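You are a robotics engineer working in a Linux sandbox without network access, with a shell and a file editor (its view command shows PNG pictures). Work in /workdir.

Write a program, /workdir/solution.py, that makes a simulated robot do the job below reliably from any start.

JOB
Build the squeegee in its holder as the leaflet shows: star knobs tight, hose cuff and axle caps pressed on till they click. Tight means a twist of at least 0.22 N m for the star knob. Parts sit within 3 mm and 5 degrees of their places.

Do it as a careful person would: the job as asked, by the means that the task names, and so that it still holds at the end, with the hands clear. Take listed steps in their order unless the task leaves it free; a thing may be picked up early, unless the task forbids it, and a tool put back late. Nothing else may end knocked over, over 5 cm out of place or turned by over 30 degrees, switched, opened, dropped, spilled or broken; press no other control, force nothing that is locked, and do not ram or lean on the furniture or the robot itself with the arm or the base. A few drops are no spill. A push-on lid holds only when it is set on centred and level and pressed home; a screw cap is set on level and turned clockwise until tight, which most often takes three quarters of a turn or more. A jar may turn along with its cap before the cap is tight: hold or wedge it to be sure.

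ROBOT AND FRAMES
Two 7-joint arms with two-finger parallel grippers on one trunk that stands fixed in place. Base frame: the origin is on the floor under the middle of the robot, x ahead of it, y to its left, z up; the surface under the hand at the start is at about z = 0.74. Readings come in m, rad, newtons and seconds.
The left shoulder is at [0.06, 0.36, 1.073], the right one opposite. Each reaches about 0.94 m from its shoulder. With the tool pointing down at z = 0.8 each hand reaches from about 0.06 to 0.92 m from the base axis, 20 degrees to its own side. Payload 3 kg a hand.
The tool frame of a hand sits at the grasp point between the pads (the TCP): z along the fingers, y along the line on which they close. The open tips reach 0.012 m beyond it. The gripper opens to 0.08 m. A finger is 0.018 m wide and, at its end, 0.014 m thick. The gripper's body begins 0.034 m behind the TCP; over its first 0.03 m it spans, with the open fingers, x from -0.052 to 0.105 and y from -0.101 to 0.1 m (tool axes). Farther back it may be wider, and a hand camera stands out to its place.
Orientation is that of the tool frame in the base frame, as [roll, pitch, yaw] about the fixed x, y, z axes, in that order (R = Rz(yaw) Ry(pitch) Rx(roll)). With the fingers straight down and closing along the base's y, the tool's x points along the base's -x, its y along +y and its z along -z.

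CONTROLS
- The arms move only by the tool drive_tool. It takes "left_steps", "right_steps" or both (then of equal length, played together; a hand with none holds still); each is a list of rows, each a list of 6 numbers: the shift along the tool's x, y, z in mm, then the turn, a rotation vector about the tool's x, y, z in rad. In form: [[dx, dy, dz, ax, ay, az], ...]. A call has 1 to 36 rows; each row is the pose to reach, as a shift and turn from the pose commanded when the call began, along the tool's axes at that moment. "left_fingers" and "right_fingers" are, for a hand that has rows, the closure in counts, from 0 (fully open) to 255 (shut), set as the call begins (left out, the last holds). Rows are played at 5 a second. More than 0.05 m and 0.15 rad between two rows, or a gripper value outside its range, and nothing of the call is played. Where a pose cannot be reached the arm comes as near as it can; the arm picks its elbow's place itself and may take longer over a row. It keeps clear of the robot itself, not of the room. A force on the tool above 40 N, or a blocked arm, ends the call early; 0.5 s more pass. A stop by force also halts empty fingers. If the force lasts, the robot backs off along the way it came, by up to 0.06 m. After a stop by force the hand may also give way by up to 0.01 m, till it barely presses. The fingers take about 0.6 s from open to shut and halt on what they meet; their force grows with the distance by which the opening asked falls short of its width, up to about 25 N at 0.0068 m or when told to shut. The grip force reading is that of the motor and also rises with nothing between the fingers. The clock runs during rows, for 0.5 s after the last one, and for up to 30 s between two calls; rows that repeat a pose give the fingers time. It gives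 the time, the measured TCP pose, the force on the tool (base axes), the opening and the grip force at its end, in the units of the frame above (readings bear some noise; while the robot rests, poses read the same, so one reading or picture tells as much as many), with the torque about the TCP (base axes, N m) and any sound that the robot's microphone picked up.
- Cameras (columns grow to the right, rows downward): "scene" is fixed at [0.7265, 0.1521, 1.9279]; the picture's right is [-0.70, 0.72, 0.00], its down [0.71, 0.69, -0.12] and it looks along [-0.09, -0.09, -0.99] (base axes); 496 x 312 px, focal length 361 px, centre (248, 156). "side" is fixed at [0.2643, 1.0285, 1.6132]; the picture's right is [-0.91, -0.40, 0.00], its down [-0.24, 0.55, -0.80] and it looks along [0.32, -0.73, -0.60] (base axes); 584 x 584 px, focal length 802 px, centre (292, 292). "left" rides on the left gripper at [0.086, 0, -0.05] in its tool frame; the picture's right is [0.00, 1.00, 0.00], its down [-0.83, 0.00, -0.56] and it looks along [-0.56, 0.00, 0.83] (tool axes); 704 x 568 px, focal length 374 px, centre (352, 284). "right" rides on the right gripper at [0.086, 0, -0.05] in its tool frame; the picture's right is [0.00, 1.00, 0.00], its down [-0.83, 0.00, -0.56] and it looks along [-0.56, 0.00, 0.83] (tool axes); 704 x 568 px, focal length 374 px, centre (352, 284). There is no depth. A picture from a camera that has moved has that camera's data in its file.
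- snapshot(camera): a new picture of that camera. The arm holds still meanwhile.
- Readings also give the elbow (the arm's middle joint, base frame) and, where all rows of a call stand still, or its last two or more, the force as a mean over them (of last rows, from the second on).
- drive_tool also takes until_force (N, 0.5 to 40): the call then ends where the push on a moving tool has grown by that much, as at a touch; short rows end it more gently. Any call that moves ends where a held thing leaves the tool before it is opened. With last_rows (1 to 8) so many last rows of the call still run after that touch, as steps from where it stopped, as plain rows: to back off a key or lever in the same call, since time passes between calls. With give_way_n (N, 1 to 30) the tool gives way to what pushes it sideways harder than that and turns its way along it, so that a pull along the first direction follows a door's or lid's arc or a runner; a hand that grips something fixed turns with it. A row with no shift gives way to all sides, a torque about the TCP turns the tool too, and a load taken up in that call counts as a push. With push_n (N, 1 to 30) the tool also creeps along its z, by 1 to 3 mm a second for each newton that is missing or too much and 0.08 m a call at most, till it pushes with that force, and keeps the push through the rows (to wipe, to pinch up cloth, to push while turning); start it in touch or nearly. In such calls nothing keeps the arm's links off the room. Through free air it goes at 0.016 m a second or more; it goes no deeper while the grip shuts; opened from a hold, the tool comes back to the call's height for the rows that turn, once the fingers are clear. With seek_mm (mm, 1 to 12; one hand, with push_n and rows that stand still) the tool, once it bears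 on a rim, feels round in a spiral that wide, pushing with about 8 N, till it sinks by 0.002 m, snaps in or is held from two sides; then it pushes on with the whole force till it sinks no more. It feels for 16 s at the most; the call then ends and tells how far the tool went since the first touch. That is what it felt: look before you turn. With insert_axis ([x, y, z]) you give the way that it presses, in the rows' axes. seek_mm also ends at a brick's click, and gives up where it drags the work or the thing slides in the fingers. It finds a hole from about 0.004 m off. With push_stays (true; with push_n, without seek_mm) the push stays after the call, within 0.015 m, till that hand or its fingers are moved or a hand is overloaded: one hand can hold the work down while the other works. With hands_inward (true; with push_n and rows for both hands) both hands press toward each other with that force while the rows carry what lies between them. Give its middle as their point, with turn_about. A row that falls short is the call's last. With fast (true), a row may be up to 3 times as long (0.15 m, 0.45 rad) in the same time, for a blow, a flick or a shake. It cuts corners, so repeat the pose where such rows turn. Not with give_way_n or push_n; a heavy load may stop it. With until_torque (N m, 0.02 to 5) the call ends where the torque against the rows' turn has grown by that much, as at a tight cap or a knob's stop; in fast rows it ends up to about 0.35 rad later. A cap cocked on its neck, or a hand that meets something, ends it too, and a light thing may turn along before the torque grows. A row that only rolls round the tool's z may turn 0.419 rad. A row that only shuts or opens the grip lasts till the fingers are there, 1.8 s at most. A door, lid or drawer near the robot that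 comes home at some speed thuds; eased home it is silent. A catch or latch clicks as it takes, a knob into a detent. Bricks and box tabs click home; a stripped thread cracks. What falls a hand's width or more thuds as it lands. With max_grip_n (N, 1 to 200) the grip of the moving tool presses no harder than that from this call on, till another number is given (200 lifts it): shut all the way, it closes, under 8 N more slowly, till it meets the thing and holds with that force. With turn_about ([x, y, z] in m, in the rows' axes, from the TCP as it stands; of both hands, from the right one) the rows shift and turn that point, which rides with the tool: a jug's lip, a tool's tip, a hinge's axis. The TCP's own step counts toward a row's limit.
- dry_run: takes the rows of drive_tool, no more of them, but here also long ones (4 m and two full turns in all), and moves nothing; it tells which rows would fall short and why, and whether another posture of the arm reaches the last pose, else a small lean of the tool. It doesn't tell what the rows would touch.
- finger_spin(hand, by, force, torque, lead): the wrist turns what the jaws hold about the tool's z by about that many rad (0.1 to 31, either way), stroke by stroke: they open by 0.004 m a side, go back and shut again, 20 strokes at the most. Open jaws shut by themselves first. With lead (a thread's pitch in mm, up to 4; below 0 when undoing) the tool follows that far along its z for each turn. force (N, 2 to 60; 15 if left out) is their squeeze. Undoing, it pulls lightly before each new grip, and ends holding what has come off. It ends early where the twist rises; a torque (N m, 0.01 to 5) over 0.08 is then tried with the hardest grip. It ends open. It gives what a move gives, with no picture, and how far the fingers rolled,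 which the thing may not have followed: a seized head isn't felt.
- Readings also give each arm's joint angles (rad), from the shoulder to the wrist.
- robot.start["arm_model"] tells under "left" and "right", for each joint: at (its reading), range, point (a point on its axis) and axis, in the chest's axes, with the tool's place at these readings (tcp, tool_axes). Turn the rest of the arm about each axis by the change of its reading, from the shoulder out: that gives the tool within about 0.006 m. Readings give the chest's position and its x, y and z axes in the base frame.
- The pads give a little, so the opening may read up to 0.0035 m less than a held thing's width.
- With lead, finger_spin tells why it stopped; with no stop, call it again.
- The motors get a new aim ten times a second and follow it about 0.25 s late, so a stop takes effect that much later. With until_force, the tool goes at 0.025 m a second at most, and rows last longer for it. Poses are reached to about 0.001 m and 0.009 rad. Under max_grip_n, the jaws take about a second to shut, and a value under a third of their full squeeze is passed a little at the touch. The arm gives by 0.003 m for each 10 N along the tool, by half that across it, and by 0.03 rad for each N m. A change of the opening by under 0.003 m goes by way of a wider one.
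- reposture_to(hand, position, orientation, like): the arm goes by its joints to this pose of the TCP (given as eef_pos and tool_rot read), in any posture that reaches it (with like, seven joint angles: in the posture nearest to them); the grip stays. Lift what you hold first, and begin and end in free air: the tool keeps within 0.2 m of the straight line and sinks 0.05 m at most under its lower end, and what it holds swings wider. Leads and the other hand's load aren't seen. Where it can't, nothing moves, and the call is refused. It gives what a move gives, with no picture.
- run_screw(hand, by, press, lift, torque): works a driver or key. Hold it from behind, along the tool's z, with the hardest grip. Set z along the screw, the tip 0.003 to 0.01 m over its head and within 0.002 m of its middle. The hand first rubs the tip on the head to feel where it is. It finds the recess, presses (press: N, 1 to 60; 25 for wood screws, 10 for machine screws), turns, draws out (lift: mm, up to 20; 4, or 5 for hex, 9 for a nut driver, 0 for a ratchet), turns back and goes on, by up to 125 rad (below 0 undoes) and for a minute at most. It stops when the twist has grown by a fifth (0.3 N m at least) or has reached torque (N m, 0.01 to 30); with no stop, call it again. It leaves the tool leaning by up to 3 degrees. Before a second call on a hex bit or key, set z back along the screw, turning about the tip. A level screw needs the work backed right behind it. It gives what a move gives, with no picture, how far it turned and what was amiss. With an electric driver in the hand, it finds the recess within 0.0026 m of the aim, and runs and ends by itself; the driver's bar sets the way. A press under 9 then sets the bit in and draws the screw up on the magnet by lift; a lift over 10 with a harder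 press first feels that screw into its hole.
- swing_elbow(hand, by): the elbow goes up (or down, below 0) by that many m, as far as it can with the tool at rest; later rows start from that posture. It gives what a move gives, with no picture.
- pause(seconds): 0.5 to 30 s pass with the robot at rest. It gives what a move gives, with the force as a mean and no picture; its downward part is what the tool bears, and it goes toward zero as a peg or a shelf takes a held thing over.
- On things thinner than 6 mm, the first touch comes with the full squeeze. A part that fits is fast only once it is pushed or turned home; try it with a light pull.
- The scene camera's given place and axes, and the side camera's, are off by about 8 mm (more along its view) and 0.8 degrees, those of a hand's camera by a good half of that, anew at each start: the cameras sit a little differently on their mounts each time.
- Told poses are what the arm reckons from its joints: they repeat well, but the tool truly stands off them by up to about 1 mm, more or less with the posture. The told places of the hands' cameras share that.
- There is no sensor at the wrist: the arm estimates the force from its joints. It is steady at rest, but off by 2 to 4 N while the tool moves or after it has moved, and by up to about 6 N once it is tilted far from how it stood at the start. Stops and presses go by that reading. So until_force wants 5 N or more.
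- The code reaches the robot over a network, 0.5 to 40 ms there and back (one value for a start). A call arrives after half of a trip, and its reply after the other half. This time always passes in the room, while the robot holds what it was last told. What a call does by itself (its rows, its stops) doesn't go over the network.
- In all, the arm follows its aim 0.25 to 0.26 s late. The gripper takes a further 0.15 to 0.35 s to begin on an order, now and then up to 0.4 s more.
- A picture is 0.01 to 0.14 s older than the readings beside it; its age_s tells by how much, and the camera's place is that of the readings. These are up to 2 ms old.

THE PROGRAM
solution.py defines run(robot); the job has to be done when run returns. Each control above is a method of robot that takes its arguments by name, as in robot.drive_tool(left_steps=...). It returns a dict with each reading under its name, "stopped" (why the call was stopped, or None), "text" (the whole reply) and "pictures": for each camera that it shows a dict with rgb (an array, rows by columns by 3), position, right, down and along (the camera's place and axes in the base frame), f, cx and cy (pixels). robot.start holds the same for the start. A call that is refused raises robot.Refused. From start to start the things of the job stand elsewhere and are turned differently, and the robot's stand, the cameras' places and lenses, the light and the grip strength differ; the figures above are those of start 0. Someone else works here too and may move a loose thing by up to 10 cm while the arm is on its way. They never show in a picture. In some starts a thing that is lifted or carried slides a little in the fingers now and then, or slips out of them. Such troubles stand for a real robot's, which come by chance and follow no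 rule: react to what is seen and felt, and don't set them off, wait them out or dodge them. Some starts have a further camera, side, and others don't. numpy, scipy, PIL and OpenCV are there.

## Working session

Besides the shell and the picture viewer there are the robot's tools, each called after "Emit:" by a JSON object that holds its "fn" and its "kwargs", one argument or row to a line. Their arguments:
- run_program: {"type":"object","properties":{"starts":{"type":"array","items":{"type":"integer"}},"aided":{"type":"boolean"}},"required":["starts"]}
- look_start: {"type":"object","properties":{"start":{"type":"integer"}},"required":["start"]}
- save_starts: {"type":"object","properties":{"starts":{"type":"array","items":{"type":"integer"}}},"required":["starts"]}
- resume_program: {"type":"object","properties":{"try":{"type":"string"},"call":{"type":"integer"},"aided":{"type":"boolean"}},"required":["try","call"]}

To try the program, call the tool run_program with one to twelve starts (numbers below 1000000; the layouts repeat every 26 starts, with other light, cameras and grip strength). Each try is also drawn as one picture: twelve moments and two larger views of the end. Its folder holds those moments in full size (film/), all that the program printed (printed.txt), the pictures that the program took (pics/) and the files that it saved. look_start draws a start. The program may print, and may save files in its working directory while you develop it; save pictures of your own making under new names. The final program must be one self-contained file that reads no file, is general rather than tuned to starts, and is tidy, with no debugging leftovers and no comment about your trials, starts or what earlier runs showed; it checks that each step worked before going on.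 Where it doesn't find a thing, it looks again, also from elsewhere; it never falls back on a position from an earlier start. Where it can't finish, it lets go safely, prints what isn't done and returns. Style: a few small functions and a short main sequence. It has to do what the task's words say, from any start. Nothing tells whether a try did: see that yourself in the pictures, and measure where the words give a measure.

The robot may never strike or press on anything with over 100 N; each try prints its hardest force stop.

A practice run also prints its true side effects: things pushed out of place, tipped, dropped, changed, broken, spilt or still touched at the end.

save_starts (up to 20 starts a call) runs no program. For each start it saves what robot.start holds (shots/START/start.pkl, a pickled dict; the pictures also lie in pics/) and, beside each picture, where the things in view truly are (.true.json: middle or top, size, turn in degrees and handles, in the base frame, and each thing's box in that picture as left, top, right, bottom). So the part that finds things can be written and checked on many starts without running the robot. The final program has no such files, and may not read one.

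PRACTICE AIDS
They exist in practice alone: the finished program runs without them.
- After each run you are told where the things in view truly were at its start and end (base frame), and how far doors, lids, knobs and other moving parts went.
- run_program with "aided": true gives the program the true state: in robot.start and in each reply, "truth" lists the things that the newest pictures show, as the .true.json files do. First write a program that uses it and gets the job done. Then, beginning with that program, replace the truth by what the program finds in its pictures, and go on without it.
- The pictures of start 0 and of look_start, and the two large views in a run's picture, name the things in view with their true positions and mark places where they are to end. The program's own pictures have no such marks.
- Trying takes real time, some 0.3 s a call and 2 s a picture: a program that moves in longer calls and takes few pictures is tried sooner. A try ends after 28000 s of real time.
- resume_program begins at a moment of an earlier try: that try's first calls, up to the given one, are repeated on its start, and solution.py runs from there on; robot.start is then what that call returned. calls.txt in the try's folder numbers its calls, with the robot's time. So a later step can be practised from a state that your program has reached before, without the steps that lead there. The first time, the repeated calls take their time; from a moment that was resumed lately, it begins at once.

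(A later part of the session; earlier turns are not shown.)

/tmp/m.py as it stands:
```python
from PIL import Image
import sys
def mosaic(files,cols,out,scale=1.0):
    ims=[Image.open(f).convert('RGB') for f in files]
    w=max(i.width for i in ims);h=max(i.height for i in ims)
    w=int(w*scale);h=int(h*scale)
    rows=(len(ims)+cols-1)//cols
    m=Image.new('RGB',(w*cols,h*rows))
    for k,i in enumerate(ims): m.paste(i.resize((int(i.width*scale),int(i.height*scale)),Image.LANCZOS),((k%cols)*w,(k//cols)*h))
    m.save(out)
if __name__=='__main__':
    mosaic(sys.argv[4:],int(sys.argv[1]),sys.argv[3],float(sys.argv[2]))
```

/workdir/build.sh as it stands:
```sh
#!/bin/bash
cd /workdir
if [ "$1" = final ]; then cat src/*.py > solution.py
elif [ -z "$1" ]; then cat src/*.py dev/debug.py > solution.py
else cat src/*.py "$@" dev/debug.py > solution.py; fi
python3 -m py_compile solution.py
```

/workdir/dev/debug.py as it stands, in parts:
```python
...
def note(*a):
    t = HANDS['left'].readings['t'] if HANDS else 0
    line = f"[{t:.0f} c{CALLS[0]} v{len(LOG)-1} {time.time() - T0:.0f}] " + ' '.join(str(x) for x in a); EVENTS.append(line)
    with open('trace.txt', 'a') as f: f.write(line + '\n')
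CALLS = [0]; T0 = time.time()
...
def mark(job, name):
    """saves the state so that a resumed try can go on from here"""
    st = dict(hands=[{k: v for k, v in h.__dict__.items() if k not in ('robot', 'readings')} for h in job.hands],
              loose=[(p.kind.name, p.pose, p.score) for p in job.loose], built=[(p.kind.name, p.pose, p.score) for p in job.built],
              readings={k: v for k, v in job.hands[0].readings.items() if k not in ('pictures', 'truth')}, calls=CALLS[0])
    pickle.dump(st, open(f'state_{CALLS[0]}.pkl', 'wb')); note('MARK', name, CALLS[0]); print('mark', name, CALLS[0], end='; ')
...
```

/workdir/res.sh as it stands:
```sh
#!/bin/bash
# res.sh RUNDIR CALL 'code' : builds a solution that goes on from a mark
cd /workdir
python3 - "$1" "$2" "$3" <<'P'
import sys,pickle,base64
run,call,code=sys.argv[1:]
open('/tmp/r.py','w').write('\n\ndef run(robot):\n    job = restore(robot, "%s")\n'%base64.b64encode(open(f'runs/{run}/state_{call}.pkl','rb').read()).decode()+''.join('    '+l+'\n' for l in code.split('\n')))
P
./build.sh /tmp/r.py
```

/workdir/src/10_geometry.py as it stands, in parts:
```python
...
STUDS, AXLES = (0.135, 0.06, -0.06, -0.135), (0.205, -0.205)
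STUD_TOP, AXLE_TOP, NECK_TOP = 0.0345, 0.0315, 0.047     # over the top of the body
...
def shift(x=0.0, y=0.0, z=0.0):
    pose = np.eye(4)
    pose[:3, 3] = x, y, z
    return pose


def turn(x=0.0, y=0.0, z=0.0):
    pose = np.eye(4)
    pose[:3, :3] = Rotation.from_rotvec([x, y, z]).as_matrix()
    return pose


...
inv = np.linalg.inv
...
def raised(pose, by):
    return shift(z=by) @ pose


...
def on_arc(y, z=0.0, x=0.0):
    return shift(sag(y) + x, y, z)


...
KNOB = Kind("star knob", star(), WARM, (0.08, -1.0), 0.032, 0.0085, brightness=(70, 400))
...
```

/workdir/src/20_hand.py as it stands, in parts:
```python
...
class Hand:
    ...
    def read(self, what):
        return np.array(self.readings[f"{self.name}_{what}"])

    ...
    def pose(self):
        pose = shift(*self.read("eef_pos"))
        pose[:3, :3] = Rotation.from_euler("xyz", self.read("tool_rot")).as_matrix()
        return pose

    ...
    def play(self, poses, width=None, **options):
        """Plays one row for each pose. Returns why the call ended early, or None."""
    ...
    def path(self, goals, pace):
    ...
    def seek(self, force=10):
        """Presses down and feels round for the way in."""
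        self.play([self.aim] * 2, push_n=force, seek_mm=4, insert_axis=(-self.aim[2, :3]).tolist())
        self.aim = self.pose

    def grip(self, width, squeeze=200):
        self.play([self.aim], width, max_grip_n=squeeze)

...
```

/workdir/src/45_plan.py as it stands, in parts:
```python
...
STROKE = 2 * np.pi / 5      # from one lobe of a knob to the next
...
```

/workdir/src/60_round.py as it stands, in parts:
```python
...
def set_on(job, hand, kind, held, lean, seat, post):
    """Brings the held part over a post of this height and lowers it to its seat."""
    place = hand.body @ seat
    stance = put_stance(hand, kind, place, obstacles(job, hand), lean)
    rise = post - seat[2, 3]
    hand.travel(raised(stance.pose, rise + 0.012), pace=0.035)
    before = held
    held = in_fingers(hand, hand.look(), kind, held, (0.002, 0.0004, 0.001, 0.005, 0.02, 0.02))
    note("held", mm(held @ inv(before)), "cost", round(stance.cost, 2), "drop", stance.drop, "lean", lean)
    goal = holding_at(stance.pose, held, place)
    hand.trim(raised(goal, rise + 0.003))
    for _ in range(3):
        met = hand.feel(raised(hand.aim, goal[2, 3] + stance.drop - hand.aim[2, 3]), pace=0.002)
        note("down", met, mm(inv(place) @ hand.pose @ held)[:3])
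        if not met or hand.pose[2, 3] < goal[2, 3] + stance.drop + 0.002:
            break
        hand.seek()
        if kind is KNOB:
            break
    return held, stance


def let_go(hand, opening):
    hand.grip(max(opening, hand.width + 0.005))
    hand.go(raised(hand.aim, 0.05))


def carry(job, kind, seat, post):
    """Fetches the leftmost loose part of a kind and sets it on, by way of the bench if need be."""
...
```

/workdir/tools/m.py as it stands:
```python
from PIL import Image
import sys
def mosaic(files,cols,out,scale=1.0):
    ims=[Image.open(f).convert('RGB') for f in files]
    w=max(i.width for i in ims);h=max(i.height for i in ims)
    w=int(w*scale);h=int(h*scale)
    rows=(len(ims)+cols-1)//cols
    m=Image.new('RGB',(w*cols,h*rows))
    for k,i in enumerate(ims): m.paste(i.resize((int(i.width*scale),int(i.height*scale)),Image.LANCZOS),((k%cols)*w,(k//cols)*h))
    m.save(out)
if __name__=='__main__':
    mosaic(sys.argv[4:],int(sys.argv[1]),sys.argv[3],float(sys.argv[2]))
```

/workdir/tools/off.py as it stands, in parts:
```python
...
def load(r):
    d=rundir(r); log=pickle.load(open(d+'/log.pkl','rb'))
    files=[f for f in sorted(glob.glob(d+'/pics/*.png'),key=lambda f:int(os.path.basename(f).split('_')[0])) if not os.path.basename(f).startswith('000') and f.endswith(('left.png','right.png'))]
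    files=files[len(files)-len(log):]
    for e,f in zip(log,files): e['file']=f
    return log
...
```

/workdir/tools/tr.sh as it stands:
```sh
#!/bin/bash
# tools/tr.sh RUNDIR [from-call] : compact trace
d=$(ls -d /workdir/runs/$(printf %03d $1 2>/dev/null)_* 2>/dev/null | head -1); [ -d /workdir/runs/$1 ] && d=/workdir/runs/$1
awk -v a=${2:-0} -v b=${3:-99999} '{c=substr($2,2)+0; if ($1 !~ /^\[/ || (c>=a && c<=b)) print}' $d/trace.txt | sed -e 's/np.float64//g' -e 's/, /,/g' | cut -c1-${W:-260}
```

Emit:
{"fn": "resume_program", "kwargs": {
  "try": "012_start13",
  "call": 145
}}

```text
start 13: the program ran to its end; ended at 537 s after 97 calls; force stops 0; side effects: none; picture: runs/015_start13/film.png
truly, at the start (base frame, m): notched rubber strip middle [0.707, 0.0, 0.764], turned -90.0 degrees; plain rubber strip middle [0.662, 0.0, 0.764], turned -90.0 degrees; clamp cover middle [0.788, 0.011, 0.744], turned -94.0 degrees; thick washer middle [0.847, 0.213, 0.744], turned 169.0 degrees; thick washer middle [0.727, 0.393, 0.744], turned -31.0 degrees; thick washer middle [0.866, -0.272, 0.744], turned -151.0 degrees; thick washer middle [0.827, -0.414, 0.744], turned 71.0 degrees; flanged bush middle [0.827, 0.449, 0.75], turned -114.0 degrees; bumper wheel middle [0.735, 0.265, 0.748], turned 138.0 degrees; flanged bush middle [0.696, -0.413, 0.75], turned -80.0 degrees; bumper wheel middle [0.779, -0.312, 0.748], turned -148.0 degrees; neck seal middle [0.834, 0.361, 0.744], turned 57.0 degrees; debris grid middle [0.648, -0.255, 0.749], turned 101.0 degrees; star knob middle [0.729, 0.45, 0.753], turned -43.0 degrees; star knob middle [0.653, 0.216, 0.753], turned -104.0 degrees; star knob middle [0.766, -0.204, 0.753], turned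 102.0 degrees
truly, at the end (base frame, m): notched rubber strip middle [0.889, 0.002, 0.776], turned -90.0 degrees; plain rubber strip middle [0.845, 0.001, 0.776], turned -90.0 degrees; clamp cover middle [0.867, 0.001, 0.805], turned -90.0 degrees; thick washer middle [0.858, 0.06, 0.814], turned 174.0 degrees; thick washer middle [0.87, 0.136, 0.814], turned -50.0 degrees; thick washer middle [0.858, -0.059, 0.814], turned -146.0 degrees; thick washer middle [0.87, -0.135, 0.814], turned 94.0 degrees; flanged bush middle [0.827, 0.449, 0.75], turned -114.0 degrees; bumper wheel middle [0.735, 0.265, 0.748], turned 138.0 degrees; flanged bush middle [0.696, -0.413, 0.75], turned -80.0 degrees; bumper wheel middle [0.779, -0.312, 0.748], turned -148.0 degrees; neck seal middle [0.834, 0.361, 0.744], turned 57.0 degrees; debris grid middle [0.648, -0.255, 0.749], turned 101.0 degrees; star knob middle [0.871, 0.135, 0.831], turned -109.0 degrees; star knob middle [0.653, 0.216, 0.753], turned -104.0 degrees; star knob middle [0.766, -0.204, 0.753], turned 102.0 degrees
mark knob on 158; mark knob 1 242; real s 775 cpu 1
```

```bash
cd /workdir; ls runs; grep -E "stroke|MARK" runs/015_start13/trace.txt | cut -c1-220; echo; W=330 tools/tr.sh 015_start13 226 243
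```

```text
003_start0
004_start0
005_start0
006_start0
007_start0
007_start13
008_start0
009_start0
009_start13
010_start0
010_start13
011_start13
012_start13
013_start13
014_start13
015_start13
[298 c158 v1 99] MARK knob on 158
[301 c159 v1 111] stroke 0 None 1.252
[308 c161 v1 130] stroke 1 None 1.257
[315 c163 v1 150] stroke 2 None 1.253
[321 c165 v1 164] stroke 3 None 1.256
[327 c167 v1 178] stroke 4 None 1.253
[333 c169 v1 193] stroke 5 None 1.254
[339 c171 v1 207] stroke 6 None 1.258
[345 c173 v1 220] stroke 7 None 1.257
[352 c175 v1 235] stroke 8 None 1.255
[358 c177 v1 253] stroke 9 None 1.255
[364 c179 v1 269] stroke 10 None 1.261
[370 c181 v1 283] stroke 11 None 1.257
[375 c183 v1 298] stroke 12 None 1.258
[381 c185 v1 317] stroke 13 None 1.257
[386 c187 v1 333] stroke 14 None 1.256
[393 c189 v1 351] stroke 15 None 1.254
[399 c191 v1 369] stroke 16 None 1.259
[405 c193 v1 385] stroke 17 None 1.256
[411 c195 v1 404] stroke 18 None 1.259
[416 c197 v1 422] stroke 19 None 1.262
[423 c199 v1 441] stroke 20 None 1.258
[429 c201 v1 460] stroke 21 None 1.255
[435 c203 v1 479] stroke 22 None 1.256
[441 c205 v1 498] stroke 23 None 1.259
[448 c207 v1 517] stroke 24 None 1.253
[454 c209 v1 533] stroke 25 None 1.258
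[461 c211 v1 552] stroke 26 None 1.257
[468 c213 v1 574] stroke 27 None 1.257
[474 c215 v1 594] stroke 28 None 1.255
[480 c217 v1 613] stroke 29 None 1.256
[486 c219 v1 633] stroke 30 None 1.257
[493 c221 v1 656] stroke 31 None 1.257
[499 c223 v1 676] stroke 32 None 1.254
[506 c225 v1 699] stroke 33 None 1.253
[512 c227 v1 718] stroke 34 None 1.257
[518 c229 v1 734] stroke 35 None 1.249
[523 c231 v1 746] stroke 36 stopped in row 8 (left hand): the torque grew by the amount asked; the commanded pose is now the measured one 0.562
[528 c234 v1 757] stroke 37 stopped in row 5 (left hand): the torque grew by the amount asked; the commanded pose is now the measured one 0.051
[533 c237 v1 767] stroke 38 stopped in row 5 (left hand): the torque grew by the amount asked; the commanded pose is now the measured one 0.012
[537 c242 v3 776] MARK knob 1 242

[509 c226 v1 704] l run>run 5 w>0.0420 {'fast': True} p [0.8687,0.1356,0.834] miss [-0.2,2.7,-6.8,-2.3,4.5,9.4] F [-1.1,-0.1,0.4] T [0.11,-0.02,-0.15] w 0.0417 0.1 
[512 c227 v1 718] l run>run 12 w>0.0000 {'until_torque': 0.3} p [0.8697,0.1347,0.8321] miss [0.8,0.2,-8.7,6.2,-0.7,-0.0] F [4.8,-2.5,2.0] T [0.18,0.08,-0.16] w 0.0338 36.4 
[512 c227 v1 718] stroke 34 None 1.257
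[515 c228 v1 723] l run>run 5 w>0.0420 {'fast': True} p [0.869,0.1351,0.8337] miss [0.1,2.2,-7.1,-3.5,6.1,0.4] F [-2.5,1.7,1.2] T [-0.24,0.04,-0.16] w 0.0417 0.0 
[518 c229 v1 734] l run>run 12 w>0.0000 {'until_torque': 0.3} p [0.8699,0.1347,0.8323] miss [1.0,0.2,-8.5,7.6,-0.4,7.4] F [6.1,-5.5,0.7] T [0.23,0.05,0.14] w 0.0339 36.1 
[518 c229 v1 734] stroke 35 None 1.249
[520 c230 v1 739] l run>run 5 w>0.0420 {'fast': True} p [0.8689,0.1353,0.8333] miss [0.0,2.4,-7.5,-3.9,3.3,-0.5] F [-0.6,-0.7,-0.4] T [0.11,-0.03,-0.11] w 0.0418 0.1 
[523 c231 v1 746] l run>run 12 w>0.0000 {'until_torque': 0.3} p [0.8694,0.1346,0.8336] miss [0.5,0.1,-7.2,1.7,2.7,695.0] F [-3.1,3.4,1.6] T [-0.48,0.1,-0.28] w 0.034 36.2 stopped in row 8 (left hand): the torque grew by the amount asked; the commanded pose is now the measured one
[523 c231 v1 746] stroke 36 stopped in row 8 (left hand): the torque grew by the amount asked; the commanded pose is now the measured one 0.562
[524 c232 v1 749] l run>run 3   p [0.8694,0.1346,0.8336] miss [0.0,0.0,0.0,0.1,-1.0,5.0] F [-1.3,3.6,0.4] T [-0.18,0.05,-0.25] w 0.034 36.0 
[526 c233 v1 751] l run>run 5 w>0.0420 {'fast': True} p [0.8689,0.1333,0.8407] miss [0.0,0.4,-0.1,-2.1,0.9,7.5] F [0.1,-0.7,0.3] T [0.1,0.05,-0.09] w 0.042 0.0 
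[528 c234 v1 757] l run>run 12 w>0.0000 {'until_torque': 0.3} p [0.8691,0.1334,0.8408] miss [0.2,-1.1,-0.0,1.0,-2.1,1206.0] F [-4.9,1.4,-0.5] T [-0.05,-0.15,-0.36] w 0.0336 35.4 stopped in row 5 (left hand): the torque grew by the amount asked; the commanded pose is now the measured one
[528 c234 v1 757] stroke 37 stopped in row 5 (left hand): the torque grew by the amount asked; the commanded pose is now the measured one 0.051
[529 c235 v1 760] l run>run 3   p [0.8692,0.1334,0.8408] miss [0.1,0.0,0.0,-2.8,0.5,4.1] F [-3.7,0.2,-1.5] T [0.26,-0.13,-0.18] w 0.0336 35.6 
[531 c236 v1 763] l run>run 5 w>0.0420 {'fast': True} p [0.8684,0.1332,0.8405] miss [-0.5,0.3,-0.3,-0.1,-0.1,2.9] F [-0.5,-0.4,0.6] T [0.07,-0.04,0.02] w 0.0415 0.0 
[533 c237 v1 767] l run>run 12 w>0.0000 {'until_torque': 0.3} p [0.8684,0.1331,0.8405] miss [-0.5,-1.4,-0.3,-2.1,-0.0,1244.8] F [-2.3,0.2,1.5] T [0.04,-0.05,-0.25] w 0.0336 36.0 stopped in row 5 (left hand): the torque grew by the amount asked; the commanded pose is now the measured one
[533 c237 v1 767] stroke 38 stopped in row 5 (left hand): the torque grew by the amount asked; the commanded pose is now the measured one 0.012
[534 c238 v1 771] l run>run 3   p [0.8684,0.133,0.8405] miss [0.0,-0.1,0.0,0.0,-0.0,6.0] F [-0.2,-1.2,0.5] T [0.16,-0.09,-0.15] w 0.0336 36.6 
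[536 c240 v2 774] l let_go>grip 1 w>0.0450 {'max_grip_n': 200} p [0.8687,0.1328,0.8409] miss [0.3,-0.3,0.4,0.0,-0.0,11.0] F [-0.1,0.5,0.0] T [-0.13,-0.02,-0.03] w 0.0445 0.1 
[537 c241 v2 775] l let_go>go 4   p [0.8679,0.1333,0.8905] miss [-0.5,0.2,-0.0,0.0,-0.0,11.0] F [-1.4,0.6,0.2] T [-0.02,-0.12,-0.09] w 0.0445 0.1 
[537 c242 v3 776] MARK knob 1 242
```

```bash
cd /workdir; W=200 tools/tr.sh 015_start13 152 226 | grep -v stroke | sed -e "s/run>run//" -e "s/{'until_torque': 0.3}/U/" -e "s/{'fast': True}/F/" | awk 'NR<=24 || NR%6<2' ; nproc; uptime
```

```text
[273 c152 v0 12] l pick_round>grip 1 w>0.0000 {'max_grip_n': 200} p [0.727,0.4495,0.7629] miss [-0.1,-0.6,-0.2,-1.3,3.8,-0.7] F [-0.6,1.0,2.0] T [-0.2,0.09,0.01] w 0.0336 36.3 
[277 c153 v0 16] l travel>go 19   p [0.8692,0.1342,0.8597] miss [-0.3,-0.3,-1.1,5.3,1.4,-4.5] F [-2.1,-1.1,1.4] T [0.08,-0.17,-0.13] w 0.0336 36.0 
[277 c154 v1 18] held [-0.4,-1.5,0.5,2.3,-5.1,-1.2] cost 0.11 drop 0 lean 0.4
[279 c155 v1 20] l trim>go 3   p [0.8693,0.1341,0.8524] miss [-0.1,-0.3,0.1,-4.7,4.0,4.7] F [-2.3,-0.5,0.6] T [0.03,-0.13,0.04] w 0.0336 36.0 
[280 c156 v1 21] l set_on>trim 2   p [0.8692,0.1339,0.8524] miss [-0.3,-0.9,0.2,-0.1,4.8,-0.3] F [-1.9,-0.4,1.0] T [-0.01,-0.07,0.05] w 0.0336 36.1 
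[281 c157 v1 25] l set_on>feel 7  {'until_force': 6} p [0.8691,0.1336,0.8483] miss [-0.4,-1.2,7.5,-0.1,4.8,-0.3] F [-2.9,0.2,2.2] T [-0.15,-0.02,0.07] w 0.0336 36.0 stopped in row 4 (left hand): the f
[281 c157 v1 25] down True [-0.3,-0.7,7.5]
[298 c158 v1 99] l set_on>seek 2  {'push_n': 10,'seek_mm': 4} p [0.8689,0.1329,0.8483] miss [-0.2,-0.7,0.0,-1.2,-4.6,21.4] F [-5.1,1.1,9.2] T [-0.09,0.05,-0.17] w 0.0336 35.5 the left tool went since 
[298 c158 v1 99] MARK knob on 158
[301 c159 v1 111] l  12 w>0.0000 U p [0.8692,0.1354,0.8479] miss [0.3,0.9,0.8,-10.9,-0.9,5.0] F [-6.4,-1.0,13.2] T [0.11,0.14,-0.02] w 0.0336 36.1 
[305 c160 v1 117] l  5 w>0.0420 F p [0.8701,0.1362,0.8421] miss [1.2,3.3,-5.0,-4.0,2.0,-0.9] F [-2.2,-1.9,-0.2] T [0.19,-0.19,-0.12] w 0.0415 0.1 
[308 c161 v1 130] l  12 w>0.0000 U p [0.8704,0.134,0.8414] miss [1.5,-0.5,-5.4,6.0,-4.2,-0.2] F [3.6,-7.2,2.8] T [0.43,0.13,-0.21] w 0.0336 36.4 
[312 c162 v1 138] l  5 w>0.0420 F p [0.8697,0.1352,0.8399] miss [0.8,2.3,-6.9,-5.0,-1.3,1.0] F [-2.5,0.1,1.0] T [0.0,0.03,-0.07] w 0.0415 0.1 
[315 c163 v1 150] l  12 w>0.0000 U p [0.87,0.1345,0.8398] miss [1.1,-0.0,-6.8,-0.5,2.8,3.8] F [5.7,-4.7,2.8] T [0.1,0.33,-0.13] w 0.0336 36.0 
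[318 c164 v1 154] l  5 w>0.0420 F p [0.8701,0.1347,0.8407] miss [1.2,1.8,-5.9,-8.8,2.1,4.6] F [-0.4,0.6,1.6] T [-0.03,0.22,-0.05] w 0.0415 0.0 
[321 c165 v1 164] l  12 w>0.0000 U p [0.87,0.1343,0.8404] miss [1.1,-0.2,-5.9,-0.5,2.8,0.8] F [4.4,-2.0,1.0] T [-0.13,0.19,-0.21] w 0.0338 36.2 
[323 c166 v1 168] l  5 w>0.0420 F p [0.8692,0.1346,0.8395] miss [0.3,1.7,-6.8,-12.4,-0.7,7.6] F [-1.7,1.1,0.8] T [-0.09,-0.01,-0.18] w 0.0418 0.2 
[327 c167 v1 178] l  12 w>0.0000 U p [0.8701,0.1344,0.8398] miss [1.2,-0.1,-6.3,-1.6,1.1,3.8] F [6.2,-4.8,1.3] T [0.19,0.2,-0.02] w 0.034 35.7 
[330 c168 v1 183] l  5 w>0.0420 F p [0.8698,0.1358,0.8393] miss [0.9,2.9,-6.8,-10.5,5.9,7.0] F [-1.1,-0.8,0.5] T [0.08,-0.02,-0.14] w 0.042 0.0 
[333 c169 v1 193] l  12 w>0.0000 U p [0.8701,0.1343,0.8392] miss [1.2,-0.2,-6.6,1.0,1.7,2.6] F [4.7,-2.6,2.5] T [-0.05,0.03,-0.21] w 0.034 36.2 
[336 c170 v1 198] l  5 w>0.0420 F p [0.8702,0.1349,0.8402] miss [1.3,2.0,-5.6,-8.8,2.1,7.6] F [-0.2,1.6,2.0] T [-0.32,0.19,-0.22] w 0.0421 0.0 
[339 c171 v1 207] l  12 w>0.0000 U p [0.8699,0.1347,0.8393] miss [1.0,0.2,-6.2,-0.5,2.8,-1.2] F [-0.4,-3.4,2.3] T [-0.09,0.09,-0.05] w 0.034 35.8 
[342 c172 v1 211] l  5 w>0.0420 F p [0.8697,0.1363,0.8382] miss [0.8,3.4,-7.4,-0.2,4.9,3.2] F [-1.6,-1.6,0.6] T [0.28,-0.01,-0.11] w 0.042 0.0 
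[345 c173 v1 220] l  12 w>0.0000 U p [0.8706,0.1339,0.8382] miss [1.7,-0.6,-7.1,4.1,-5.3,-0.6] F [5.1,-6.9,0.7] T [0.18,0.0,-0.23] w 0.0339 36.0 
[348 c174 v1 225] l  5 w>0.0420 F p [0.8698,0.1357,0.8389] miss [0.9,2.8,-6.4,-7.3,3.3,1.4] F [-0.4,-0.6,1.0] T [0.05,0.18,-0.07] w 0.0418 0.0 
[364 c179 v1 269] l  8 w>0.0290 F p [0.8705,0.1342,0.8377] miss [1.6,-0.3,-6.9,0.8,-0.5,-4.0] F [4.5,-5.7,1.0] T [-0.11,-0.05,-0.19] w 0.034 35.2 
[367 c180 v1 273] l  5 w>0.0420 F p [0.8696,0.1355,0.8383] miss [0.7,2.6,-6.2,-10.7,3.2,5.2] F [-0.7,-0.1,-1.4] T [0.04,0.01,-0.14] w 0.0421 0.0 
[381 c185 v1 317] l  8 w>0.0290 F p [0.8705,0.1342,0.8375] miss [1.6,-0.3,-6.3,-2.6,-1.8,-0.8] F [5.5,-5.8,0.6] T [-0.11,0.1,-0.19] w 0.034 35.0 
[384 c186 v1 323] l  5 w>0.0420 F p [0.8696,0.1361,0.8366] miss [0.7,3.2,-7.2,-5.5,0.9,3.4] F [-1.5,0.5,1.0] T [-0.01,-0.04,-0.01] w 0.042 0.2 
[399 c191 v1 369] l  8 w>0.0290 F p [0.8702,0.1341,0.8358] miss [1.3,-0.4,-7.3,0.8,-0.5,-2.0] F [4.9,-4.6,1.4] T [0.14,0.07,-0.14] w 0.0339 35.1 
[402 c192 v1 375] l  5 w>0.0420 F p [0.8698,0.1369,0.8362] miss [0.9,4.0,-6.9,-7.6,0.5,2.6] F [-1.8,1.1,0.7] T [-0.09,0.02,-0.14] w 0.0418 0.0 
[416 c197 v1 422] l  8 w>0.0290 F p [0.8702,0.1343,0.8352] miss [1.3,-0.2,-7.1,4.9,-1.0,-5.4] F [4.8,-5.2,1.9] T [0.1,0.12,-0.25] w 0.034 35.3 
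[419 c198 v1 429] l  5 w>0.0420 F p [0.8695,0.1361,0.8353] miss [0.6,3.2,-7.0,-7.6,0.5,2.6] F [-1.4,0.6,-1.1] T [-0.09,-0.13,-0.03] w 0.042 0.0 
[435 c203 v1 479] l  12 w>0.0000 U p [0.8698,0.1345,0.8335] miss [0.9,-0.0,-8.0,4.6,1.7,0.8] F [4.5,-5.4,0.4] T [0.13,0.11,-0.22] w 0.0338 36.0 
[438 c204 v1 486] l  5 w>0.0420 F p [0.8692,0.1363,0.8348] miss [0.3,3.4,-6.8,-6.2,0.3,6.0] F [-0.6,0.4,-0.5] T [0.01,0.11,-0.02] w 0.0417 0.1 
[454 c209 v1 533] l  12 w>0.0000 U p [0.8704,0.1343,0.8337] miss [1.5,-0.2,-7.1,5.7,-1.5,-1.0] F [4.8,-6.7,0.0] T [0.11,0.09,-0.13] w 0.0338 36.2 
[458 c210 v1 540] l  5 w>0.0420 F p [0.8693,0.1368,0.8342] miss [0.4,3.9,-6.6,-4.0,2.0,8.1] F [-0.6,1.1,0.0] T [-0.05,0.09,-0.23] w 0.0418 0.0 
[474 c215 v1 594] l  12 w>0.0000 U p [0.8704,0.1338,0.8346] miss [1.5,-0.7,-6.2,4.9,-5.9,1.8] F [7.5,-6.6,1.2] T [0.16,0.16,-0.1] w 0.0339 35.6 
[477 c216 v1 602] l  5 w>0.0420 F p [0.869,0.1368,0.8332] miss [0.1,3.9,-7.6,-4.6,2.8,6.1] F [-2.9,0.8,2.7] T [-0.22,-0.1,-0.05] w 0.0418 0.0 
[493 c221 v1 656] l  12 w>0.0000 U p [0.87,0.1344,0.8335] miss [1.1,-0.1,-7.3,6.8,0.1,-0.0] F [5.2,-3.9,1.6] T [0.12,0.06,-0.19] w 0.0338 35.4 
[496 c222 v1 664] l  5 w>0.0420 F p [0.8689,0.1366,0.8334] miss [0.0,3.7,-7.4,-3.5,6.1,9.4] F [-1.3,-0.6,-0.6] T [0.06,-0.12,-0.01] w 0.0418 0.1 
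2
 15:01:54 up  2:32,  0 users,  load average: 0.00, 0.00, 0.00
```

```bash
cd /workdir; for d in 007_start0 007_start13 009_start0 009_start13 010_start0 010_start13; do ls -l --time-style=full-iso runs/$d/pics | sed -n '2p;$p' | awk -v d=$d '{print d,$7,$9}'; ls -l --time-style=full-iso runs/$d/trace.txt runs/$d/solution.py | awk '{print "   ",$7,$9}'; cat runs/$d/printed.txt | tail -1; done; grep " c158 " runs/015_start13/trace.txt | head -1 | cut -c200-900; grep " c157 " runs/015_start13/trace.txt | head -1 | cut -c180-900; grep " c157 " runs/013_start13/trace.txt | head -1 | cut -c180-900
```

```text
007_start0 00:00:00.000000000 000_left.json
007_start0 00:00:00.000000000 037_right.png
    13:05:23.232394085 runs/007_start0/solution.py
    13:06:40.200373048 runs/007_start0/trace.txt
real s 76 cpu 4
007_start13 00:00:00.000000000 000_left.json
007_start13 00:00:00.000000000 037_right.png
    13:05:23.589146894 runs/007_start13/solution.py
    13:06:32.332372760 runs/007_start13/trace.txt
real s 68 cpu 4
009_start0 00:00:00.000000000 000_left.json
009_start0 00:00:00.000000000 082_right.png
    13:23:36.026680350 runs/009_start0/solution.py
    13:25:42.258378606 runs/009_start0/trace.txt
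mark survey 29; mark plain 47; mark notched 65; real s 123 cpu 14
009_start13 00:00:00.000000000 000_left.json
009_start13 00:00:00.000000000 082_left.png
    13:23:35.103768435 runs/009_start13/solution.py
    13:25:42.220473518 runs/009_start13/trace.txt
mark survey 29; mark plain 47; mark notched 65; real s 125 cpu 14
010_start0 00:00:00.000000000 000_left.json
010_start0 00:00:00.000000000 097_right.png
    13:31:16.766576267 runs/010_start0/solution.py
    13:33:41.084432290 runs/010_start0/trace.txt
real s 143 cpu 14
010_start13 00:00:00.000000000 000_left.json
010_start13 00:00:00.000000000 097_left.png
    13:31:16.258889838 runs/010_start13/solution.py
    13:33:38.612707233 runs/010_start13/trace.txt
real s 141 cpu 14
l went since the first touch: [0.0001, -0.0005, -0.0001]
pped in row 4 (left hand): the force on the tool changed by as much as was asked; the commanded pose now lies on the row's line, as far along as the tool got
0 the left tool went since the first touch: [0.0009, -0.0002, 0.0001] | stopped in row 2 (left hand): it sank and bears again, or is held from two sides; the commanded pose is now the measured one
```

```bash
cd /workdir
cat >> dev/debug.py <<'E'
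def truth_near(hand, place, r=0.03):
    CALLS[0] += 1
    reply = hand.robot.snapshot(camera=hand.name)
    t = reply.get('truth') or []
    items = t if isinstance(t, list) else list(t.values())
    out = []
    for x in items:
        if isinstance(x, dict):
            m = x.get('middle') or x.get('top')
            if m is not None and np.hypot(m[0] - place[0, 3], m[1] - place[1, 3]) < r: out.append({k: v for k, v in x.items() if k in ('name', 'middle', 'top', 'turn', 'turned', 'turn_deg')})
    return out if out else str(t)[:300]
E
python3 - <<'E'
import json
d=json.load(open('/workdir/shots/0/pics/000_scene.true.json')) if __import__('os').path.exists('/workdir/shots/0/pics/000_scene.true.json') else None
print(str(d)[:700])
E
ls shots/0 shots/0/pics
```

```text
{'time_s': 0.0, 'things': [{'name': 'notched rubber strip', 'centre': [0.657, -0.05, 0.764], 'size': [0.34, 0.034, 0.049], 'yaw': -90.0, 'tilt': 0, 'foot_top_z': [0.74, 0.789], 'box': [178, 110, 255, 186]}, {'name': 'plain rubber strip', 'centre': [0.597, -0.077, 0.764], 'size': [0.34, 0.034, 0.049], 'yaw': -86.0, 'tilt': 0, 'foot_top_z': [0.74, 0.789], 'box': [183, 94, 265, 165]}, {'name': 'clamp cover', 'centre': [0.72, -0.05, 0.744], 'size': [0.336, 0.08, 0.009], 'yaw': -90.0, 'tilt': 0, 'foot_top_z': [0.74, 0.749], 'box': [162, 122, 246, 205]}, {'name': 'thick washer', 'centre': [0.884, 0.318, 0.744], 'size': [0.024, 0.024, 0.008], 'yaw': 49.0, 'tilt': 0, 'foot_top_z': [0.74, 0.748], 'bo
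shots/0:
pics
start.pkl

shots/0/pics:
000_left.json
000_left.png
000_left.true.json
000_right.json
000_right.png
000_right.true.json
000_scene.json
000_scene.png
000_scene.true.json
000_side.json
000_side.png
000_side.true.json
```

```bash
cd /workdir; python3 - <<'E'
s=open('dev/debug.py').read()
s=s[:s.index('def truth_near')]+'''def truth_near(hand, place, r=0.03):
    CALLS[0] += 1
    t = hand.robot.snapshot(camera=hand.name).get('truth') or []
    if isinstance(t, dict): t = t.get('things', t)
    try: return [(x['name'], x['centre'], x.get('yaw'), x.get('tilt'), x.get('foot_top_z')) for x in t if 'centre' in x and np.hypot(x['centre'][0] - place[0, 3], x['centre'][1] - place[1, 3]) < r]
    except Exception: return str(t)[:400]
'''
open('dev/debug.py','w').write(s)
s=open('src/60_round.py').read()
s=s.replace('''        if not met or hand.pose[2, 3] < goal[2, 3] + stance.drop + 0.002:
            break
        hand.seek()
        if kind is KNOB:
            break
''','''        if not met or kind is KNOB or hand.pose[2, 3] < goal[2, 3] + stance.drop + 0.002:
            break
        hand.seek()
''')
open('src/60_round.py','w').write(s)
E
cat > /tmp/code.txt <<'E'
seat = on_arc(STUDS[0], 0.026)
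hand, lean, held, stance = carry(job, KNOB, seat, STUD_TOP)
mark(job, "knob on")
axis = shift(*(hand.pose @ held)[:3, 3])
note("truth", truth_near(hand, axis))
start = raised(hand.aim, -0.001)
def at(k, a): return axis @ turn(z=-a) @ inv(axis) @ raised(start, -min(0.00025 * (k + a / STROKE), 0.0065))
hand.play([at(0, a) for a in np.linspace(0, STROKE, 10)[1:]])
note("truth", truth_near(hand, axis))
mid = at(1, STROKE)
across = mid[:3, 1] * [1, 1, 0]
along = np.cross([0, 0, 1], across)
hand.grip(0.04)
for k, (A, B, n, w) in enumerate([(0.008, 0.002, 8, 0.0345), (0.008, 0.003, 8, None), (0.010, 0.003, 6, None), (0.010, 0.003, 6, None), (0.010, 0.003, 6, None)]):
    phases = np.arange(1, 33 if n == 8 else 31) * 2 * np.pi / n
    rows = [shift(*(B * np.sign(np.round(np.sin(p + 0.3), 3)) * across + A * np.cos(p) * along + [0, 0, -0.0012 * k])) @ mid for p in phases]
    if k == 0: hand.grip(w)
    e = hand.play([raised(mid, -0.0012 * k)] + rows + [raised(mid, -0.0012 * k)])
    note("truth", truth_near(hand, axis))
    if e: break
let_go(hand, 0.045)
E
./res.sh 012_start13 145 "$(cat /tmp/code.txt)"
python3 - <<'E'
import numpy as np
# direction check: hand displaced along +across -> pad on the -across side presses; moving -along there gives torque z = (-across x -along) = +z (CCW)
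across=np.array([1,0,0]);along=np.cross([0,0,1],across)
print(np.cross(-across,-along))
E
```

```text
[0 0 1]
```

```bash
cd /workdir; sed -i 's/along = np.cross(\[0, 0, 1\], across)/along = np.cross(across, [0, 0, 1])/' /tmp/code.txt; ./res.sh 012_start13 145 "$(cat /tmp/code.txt)"; grep -n "along = np.cross(across" solution.py
```

```text
1046:    along = np.cross(across, [0, 0, 1])
```

Emit:
{"fn": "resume_program", "kwargs": {
  "try": "012_start13",
  "call": 145,
  "aided": true
}}

```text
start 13: the program ran to its end; ended at 326 s after 29 calls; force stops 0; side effects: none; picture: runs/016_start13/film.png
truly, at the start (base frame, m): notched rubber strip middle [0.707, 0.0, 0.764], turned -90.0 degrees; plain rubber strip middle [0.662, 0.0, 0.764], turned -90.0 degrees; clamp cover middle [0.788, 0.011, 0.744], turned -94.0 degrees; thick washer middle [0.847, 0.213, 0.744], turned 169.0 degrees; thick washer middle [0.727, 0.393, 0.744], turned -31.0 degrees; thick washer middle [0.866, -0.272, 0.744], turned -151.0 degrees; thick washer middle [0.827, -0.414, 0.744], turned 71.0 degrees; flanged bush middle [0.827, 0.449, 0.75], turned -114.0 degrees; bumper wheel middle [0.735, 0.265, 0.748], turned 138.0 degrees; flanged bush middle [0.696, -0.413, 0.75], turned -80.0 degrees; bumper wheel middle [0.779, -0.312, 0.748], turned -148.0 degrees; neck seal middle [0.834, 0.361, 0.744], turned 57.0 degrees; debris grid middle [0.648, -0.255, 0.749], turned 101.0 degrees; star knob middle [0.729, 0.45, 0.753], turned -43.0 degrees; star knob middle [0.653, 0.216, 0.753], turned -104.0 degrees; star knob middle [0.766, -0.204, 0.753], turned 102.0 degrees
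truly, at the end (base frame, m): notched rubber strip middle [0.889, 0.001, 0.777], turned -90.0 degrees; plain rubber strip middle [0.845, 0.001, 0.777], turned -90.0 degrees; clamp cover middle [0.867, 0.0, 0.805], turned -90.0 degrees; thick washer middle [0.859, 0.06, 0.814], turned 174.0 degrees; thick washer middle [0.87, 0.135, 0.814], turned -50.0 degrees; thick washer middle [0.858, -0.06, 0.814], turned -152.0 degrees; thick washer middle [0.87, -0.135, 0.814], turned 90.0 degrees; flanged bush middle [0.827, 0.449, 0.75], turned -114.0 degrees; bumper wheel middle [0.735, 0.265, 0.748], turned 138.0 degrees; flanged bush middle [0.696, -0.413, 0.75], turned -80.0 degrees; bumper wheel middle [0.779, -0.312, 0.748], turned -148.0 degrees; neck seal middle [0.834, 0.361, 0.744], turned 57.0 degrees; debris grid middle [0.648, -0.255, 0.749], turned 101.0 degrees; star knob middle [0.871, 0.135, 0.835], turned 58.0 degrees; star knob middle [0.653, 0.216, 0.753], turned -104.0 degrees; star knob middle [0.766, -0.204, 0.753], turned 102.0 degrees
mark knob on 157; real s 283 cpu 1
```

```bash
cd /workdir; W=230 tools/tr.sh 016_start13 155
```

```text
[279 c155 v1 21] l trim>go 3   p [0.8692,0.1342,0.8537] miss [-0.1,-0.5,-1.3,4.9,3.6,-1.2] F [-2.2,-0.7,0.6] T [0.05,-0.12,0.07] w 0.0334 36.0 
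[280 c156 v1 25] l set_on>trim 2   p [0.8696,0.1351,0.8554] miss [0.3,0.4,0.4,-3.2,5.1,-1.6] F [-1.6,-0.7,1.0] T [0.01,-0.04,0.03] w 0.0334 36.0 
[281 c157 v1 31] l set_on>feel 7  {'until_force': 6} p [0.8698,0.1346,0.8527] miss [0.5,-0.1,9.2,-3.2,5.1,-1.6] F [-1.6,0.0,2.1] T [-0.14,-0.02,0.03] w 0.0334 35.7 stopped in row 4 (left hand): the force on the tool changed by as 
[281 c157 v1 31] down True [0.3,-0.2,9.2]
[281 c157 v1 31] MARK knob on 157
[281 c158 v1 33] truth [('thick washer',[0.871,0.135,0.814],-50.0,0,[0.81,0.818]),('star knob',[0.871,0.135,0.839],-20.0,5,[0.824,0.855])]
[283 c159 v1 46] l run>run 9   p [0.8697,0.1352,0.8525] miss [-0.4,-0.5,1.0,0.1,-11.2,1.4] F [0.0,-1.9,4.1] T [0.0,0.04,-0.19] w 0.0334 36.7 
[283 c160 v1 47] truth [('thick washer',[0.871,0.135,0.814],-50.0,0,[0.81,0.818]),('star knob',[0.871,0.135,0.839],-91.0,5,[0.824,0.854])]
[285 c161 v1 53] l run>grip 1 w>0.0400 {'max_grip_n': 200} p [0.8696,0.1351,0.8524] miss [-0.5,-0.6,1.0,0.0,-11.2,-0.6] F [-0.5,1.2,1.1] T [0.01,0.05,-0.2] w 0.0394 0.1 
[287 c162 v1 60] l run>grip 1 w>0.0345 {'max_grip_n': 200} p [0.8696,0.135,0.8525] miss [-0.5,-0.7,1.0,0.0,-11.2,-0.6] F [-0.4,0.3,1.5] T [0.05,0.09,-0.22] w 0.0345 0.3 
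[294 c163 v1 104] l run>run 34   p [0.8695,0.1355,0.8505] miss [-0.6,-0.2,-0.7,3.3,-3.6,1.6] F [-3.4,2.0,0.7] T [-0.36,-0.04,-0.17] w 0.0351 1.2 
[294 c164 v1 106] truth [('thick washer',[0.871,0.135,0.814],-50.0,0,[0.81,0.818]),('star knob',[0.871,0.135,0.838],148.0,0,[0.825,0.851])]
[302 c165 v1 142] l run>run 34   p [0.8687,0.1359,0.8492] miss [-1.4,0.2,-0.8,1.2,-3.3,0.9] F [-2.8,0.1,1.6] T [-0.23,-0.01,-0.04] w 0.0351 0.4 
[302 c166 v1 144] truth [('thick washer',[0.871,0.136,0.814],-50.0,0,[0.81,0.818]),('star knob',[0.871,0.135,0.837],-30.0,0,[0.824,0.85])]
[309 c167 v1 182] l run>run 32   p [0.8692,0.1357,0.8487] miss [-0.9,-0.0,-0.1,1.8,-2.5,0.9] F [-2.3,2.4,2.5] T [-0.33,0.08,-0.21] w 0.0349 0.1 
[309 c168 v1 183] truth [('thick washer',[0.87,0.136,0.814],-50.0,0,[0.81,0.818]),('star knob',[0.871,0.135,0.837],107.0,0,[0.824,0.85])]
[316 c169 v1 226] l run>run 32   p [0.869,0.1357,0.847] miss [-1.1,-0.0,-0.6,1.2,-3.3,0.9] F [-0.3,0.5,2.0] T [-0.04,0.18,-0.09] w 0.0349 0.2 
[316 c170 v1 227] truth [('thick washer',[0.87,0.136,0.814],-50.0,0,[0.81,0.818]),('star knob',[0.871,0.135,0.836],-140.0,0,[0.823,0.849])]
[322 c171 v1 272] l run>run 32   p [0.8688,0.1369,0.8464] miss [-1.3,1.2,0.0,-1.5,-3.9,-0.9] F [-5.9,4.7,1.5] T [-0.42,0.02,-0.11] w 0.0349 3.2 
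[322 c172 v1 274] truth [('thick washer',[0.872,0.135,0.814],-50.0,2,[0.81,0.819]),('star knob',[0.872,0.135,0.835],59.0,2,[0.822,0.849])]
[324 c173 v1 282] l let_go>grip 1 w>0.0450 {'max_grip_n': 200} p [0.8682,0.1367,0.8462] miss [-1.9,1.0,-0.2,-0.8,-9.3,0.6] F [-1.1,1.7,1.3] T [-0.23,0.09,-0.12] w 0.0447 0.1 
[326 c174 v1 284] l let_go>go 4   p [0.8691,0.1357,0.8963] miss [-1.0,-0.0,-0.1,0.2,-6.3,0.3] F [-0.3,1.5,1.6] T [-0.04,0.07,-0.35] w 0.0447 0.2 
```

```bash
cd /workdir; W=230 tools/tr.sh 016_start13 0 155; W=230 tools/tr.sh 015_start13 0 155; python3 tools/off.py 016_start13 2 2 0:2 2>&1 | tail -3
```

```text
[260 c145 v-1 1] plan star knob [0.728 0.45 ] 0.51 left 0.4
[264 c146 v-1 3] r travel>go 16   p [0.5095,-0.4601,1.0197] miss [-0.4,0.2,-0.3,-1.6,-3.7,0.7] F [-0.8,-0.9,0.6] T [0.13,-0.12,-0.04] w 0.0298 0.1 
[267 c147 v-1 6] l travel>go 12 w>0.0480  p [0.728,0.4501,0.8089] miss [0.9,-0.1,0.8,-2.2,-5.6,1.5] F [-1.3,1.1,2.0] T [-0.13,0.09,-0.15] w 0.0479 0.1 
[269 c149 v0 8] l trim>go 3 w>0.0480  p [0.7263,0.4497,0.7847] miss [-0.7,-0.3,0.1,-1.3,3.8,-3.5] F [-0.4,0.3,2.3] T [0.01,0.1,-0.22] w 0.0479 0.0 
[270 c150 v0 8] l pick_round>trim 2   p [0.7274,0.4502,0.785] miss [-0.3,-0.2,0.6,6.2,6.4,1.6] F [-0.5,0.9,3.2] T [-0.1,0.16,-0.16] w 0.0479 0.1 
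[272 c151 v0 10] l pick_round>feel 7  {'until_force': 6} p [0.7267,0.4497,0.7635] miss [-0.3,-0.3,0.4,2.4,4.6,-0.9] F [-0.8,0.6,2.3] T [-0.18,0.04,0.02] w 0.0479 0.1 
[273 c152 v0 11] l pick_round>grip 1 w>0.0000 {'max_grip_n': 200} p [0.7267,0.4497,0.7634] miss [-0.3,-0.3,0.3,2.4,4.6,-0.9] F [-0.4,0.9,2.0] T [-0.21,0.07,0.01] w 0.0336 35.7 
[278 c153 v0 16] l travel>go 19   p [0.8693,0.1343,0.8602] miss [-0.2,-0.2,-0.6,4.8,2.2,-0.6] F [-1.9,-1.3,0.9] T [0.11,-0.19,-0.13] w 0.0334 36.5 
[278 c154 v1 17] held [-1.4,-1.1,2.4,-0.3,-7.2,21.4] cost 0.11 drop 0 lean 0.4
[279 c155 v1 21] l trim>go 3   p [0.8692,0.1342,0.8537] miss [-0.1,-0.5,-1.3,4.9,3.6,-1.2] F [-2.2,-0.7,0.6] T [0.05,-0.12,0.07] w 0.0334 36.0 
[260 c145 v-1 1] plan star knob [0.728 0.45 ] 0.51 left 0.4
[264 c146 v-1 4] r travel>go 16   p [0.5095,-0.4601,1.0197] miss [-0.4,0.2,-0.3,-1.6,-3.7,0.7] F [-0.8,-0.9,0.6] T [0.13,-0.12,-0.04] w 0.0298 0.1 
[267 c147 v-1 6] l travel>go 12 w>0.0480  p [0.728,0.4501,0.8089] miss [0.9,-0.1,0.8,-2.2,-5.6,1.5] F [-1.3,1.1,2.0] T [-0.13,0.09,-0.15] w 0.0479 0.1 
[269 c149 v0 8] l trim>go 3 w>0.0480  p [0.7265,0.4498,0.785] miss [-0.6,-0.3,0.4,-1.3,3.8,-0.7] F [-0.5,0.2,2.1] T [0.0,0.09,-0.25] w 0.0479 0.0 
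[270 c150 v0 9] l pick_round>trim 2   p [0.7276,0.4507,0.7841] miss [-0.1,0.3,-0.0,-2.7,7.6,-1.4] F [-0.6,0.3,3.5] T [-0.02,0.11,-0.12] w 0.0479 0.1 
[272 c151 v0 10] l pick_round>feel 7  {'until_force': 6} p [0.727,0.4495,0.763] miss [-0.1,-0.6,-0.1,-1.3,3.8,-0.7] F [-0.9,0.8,2.6] T [-0.2,0.08,0.01] w 0.0479 0.1 
[273 c152 v0 12] l pick_round>grip 1 w>0.0000 {'max_grip_n': 200} p [0.727,0.4495,0.7629] miss [-0.1,-0.6,-0.2,-1.3,3.8,-0.7] F [-0.6,1.0,2.0] T [-0.2,0.09,0.01] w 0.0336 36.3 
[277 c153 v0 16] l travel>go 19   p [0.8692,0.1342,0.8597] miss [-0.3,-0.3,-1.1,5.3,1.4,-4.5] F [-2.1,-1.1,1.4] T [0.08,-0.17,-0.13] w 0.0336 36.0 
[277 c154 v1 18] held [-0.4,-1.5,0.5,2.3,-5.1,-1.2] cost 0.11 drop 0 lean 0.4
[279 c155 v1 20] l trim>go 3   p [0.8693,0.1341,0.8524] miss [-0.1,-0.3,0.1,-4.7,4.0,4.7] F [-2.3,-0.5,0.6] T [0.03,-0.13,0.04] w 0.0336 36.0 
    return r if os.path.isdir(r) and '/' in r else sorted(glob.glob(f'/workdir/runs/{int(r):03d}_*'))[0]
                                                                                     ~~~^^^
ValueError: invalid literal for int() with base 10: '016_start13'
```

```bash
cd /workdir; cat tools/off.py | head -70; python3 tools/off.py runs/016_start13 2 3 0:2 2>&1 | tail -3; cp /tmp/a.png /tmp/b.png;  python3 tools/off.py runs/015_start13 2 3 0:2 2>&1 | tail -3; python3 tools/m.py 1 1 /tmp/c.png /tmp/b.png /tmp/a.png
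```

```text
"""offline access to the program's code and to the views of a run"""
import glob,pickle,sys,os,json
from PIL import Image
exec(''.join(open(f).read() for f in sorted(glob.glob('/workdir/src/*.py'))))
np.set_printoptions(precision=4,suppress=True,linewidth=200)
KINDS={k.name:k for k in (PLAIN,NOTCHED,COVER)+ROUND}
def mm(p): return np.round(untwist(p)*1000,1).tolist()
class Fake: pass
def rundir(r):
    r=str(r)
    return r if os.path.isdir(r) and '/' in r else sorted(glob.glob(f'/workdir/runs/{int(r):03d}_*'))[0]
def load(r):
    d=rundir(r); log=pickle.load(open(d+'/log.pkl','rb'))
    files=[f for f in sorted(glob.glob(d+'/pics/*.png'),key=lambda f:int(os.path.basename(f).split('_')[0])) if not os.path.basename(f).startswith('000') and f.endswith(('left.png','right.png'))]
    files=files[len(files)-len(log):]
    for e,f in zip(log,files): e['file']=f
    return log
def view_of(e,mount=None):
    h=Fake(); h.mount=e['mount'] if mount is None else mount; h.pose=e['tcp']; h.width=e['width']; h.gain=e['gain']
    return View(dict(e,rgb=np.array(Image.open(e['file']).convert('RGB'))),h)
def draw(v,fits,zoom=1.0,crop=None):
    im=np.clip(v.rgb,0,255).astype(np.uint8)
    M=np.array([[zoom,0,0],[0,zoom,0]],float); size=(int(704*zoom),int(568*zoom))
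    if crop is not None: M[:,2]=crop[2]/2-zoom*np.array(crop[:2]); size=(crop[2],crop[2])
    im=cv2.warpAffine(im,M,size,flags=cv2.INTER_CUBIC) if zoom>=1 or crop is not None else cv2.resize(im,size,interpolation=cv2.INTER_AREA)
    for name,pose in fits:
        k=KINDS.get(name); p,n=(outline if k else slot_edges)(v,k,pose); uv=v.project(apply(pose,p)); uv=uv[v.shows(uv)]
        for q in np.round(uv@M[:,:2].T+M[:,2]).astype(int):
            if 0<=q[0]<size[0]-1 and 0<=q[1]<size[1]-1: im[q[1]:q[1]+1+(zoom>=.7),q[0]:q[0]+1+(zoom>=.7)]=(255,0,255) if k else (0,255,0)
    return im
def tile(ims,cols,f='/tmp/a.png'):
    ims=list(ims)
    while len(ims)%cols: ims.append(ims[0]*0)
    Image.fromarray(np.vstack([np.hstack(ims[i:i+cols]) for i in range(0,len(ims),cols)])).save(f)
if __name__=='__main__':
    log=load(sys.argv[1]); cols=int(sys.argv[2]); zoom=float(sys.argv[3]); idx=[]
    for a in sys.argv[4:]: idx+=list(range(*map(int,a.split(':')))) if ':' in a else [int(a)]
    ims=[]
    for i in idx or range(len(log)):
        if i>=len(log): break
        e=log[i]; v=view_of(e); last={}
        for n,_,p,s in e['fits']: last[n]=p
        crop=None
        if zoom>1.5:
            ps=[(n,p) for n,p in last.items() if n!='body']
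            crop=(*(v.project(apply(ps[-1][1],[0,0,KINDS[ps[-1][0]].height/2])) if ps else (352,400)),int(os.environ.get('SZ',360)))
        im=draw(v,last.items(),zoom,crop); cv2.putText(im,f"{i} {e['tag']}",(4,16),0,0.5,(255,0,255),2); ims.append(im)
    tile(ims,cols)
```

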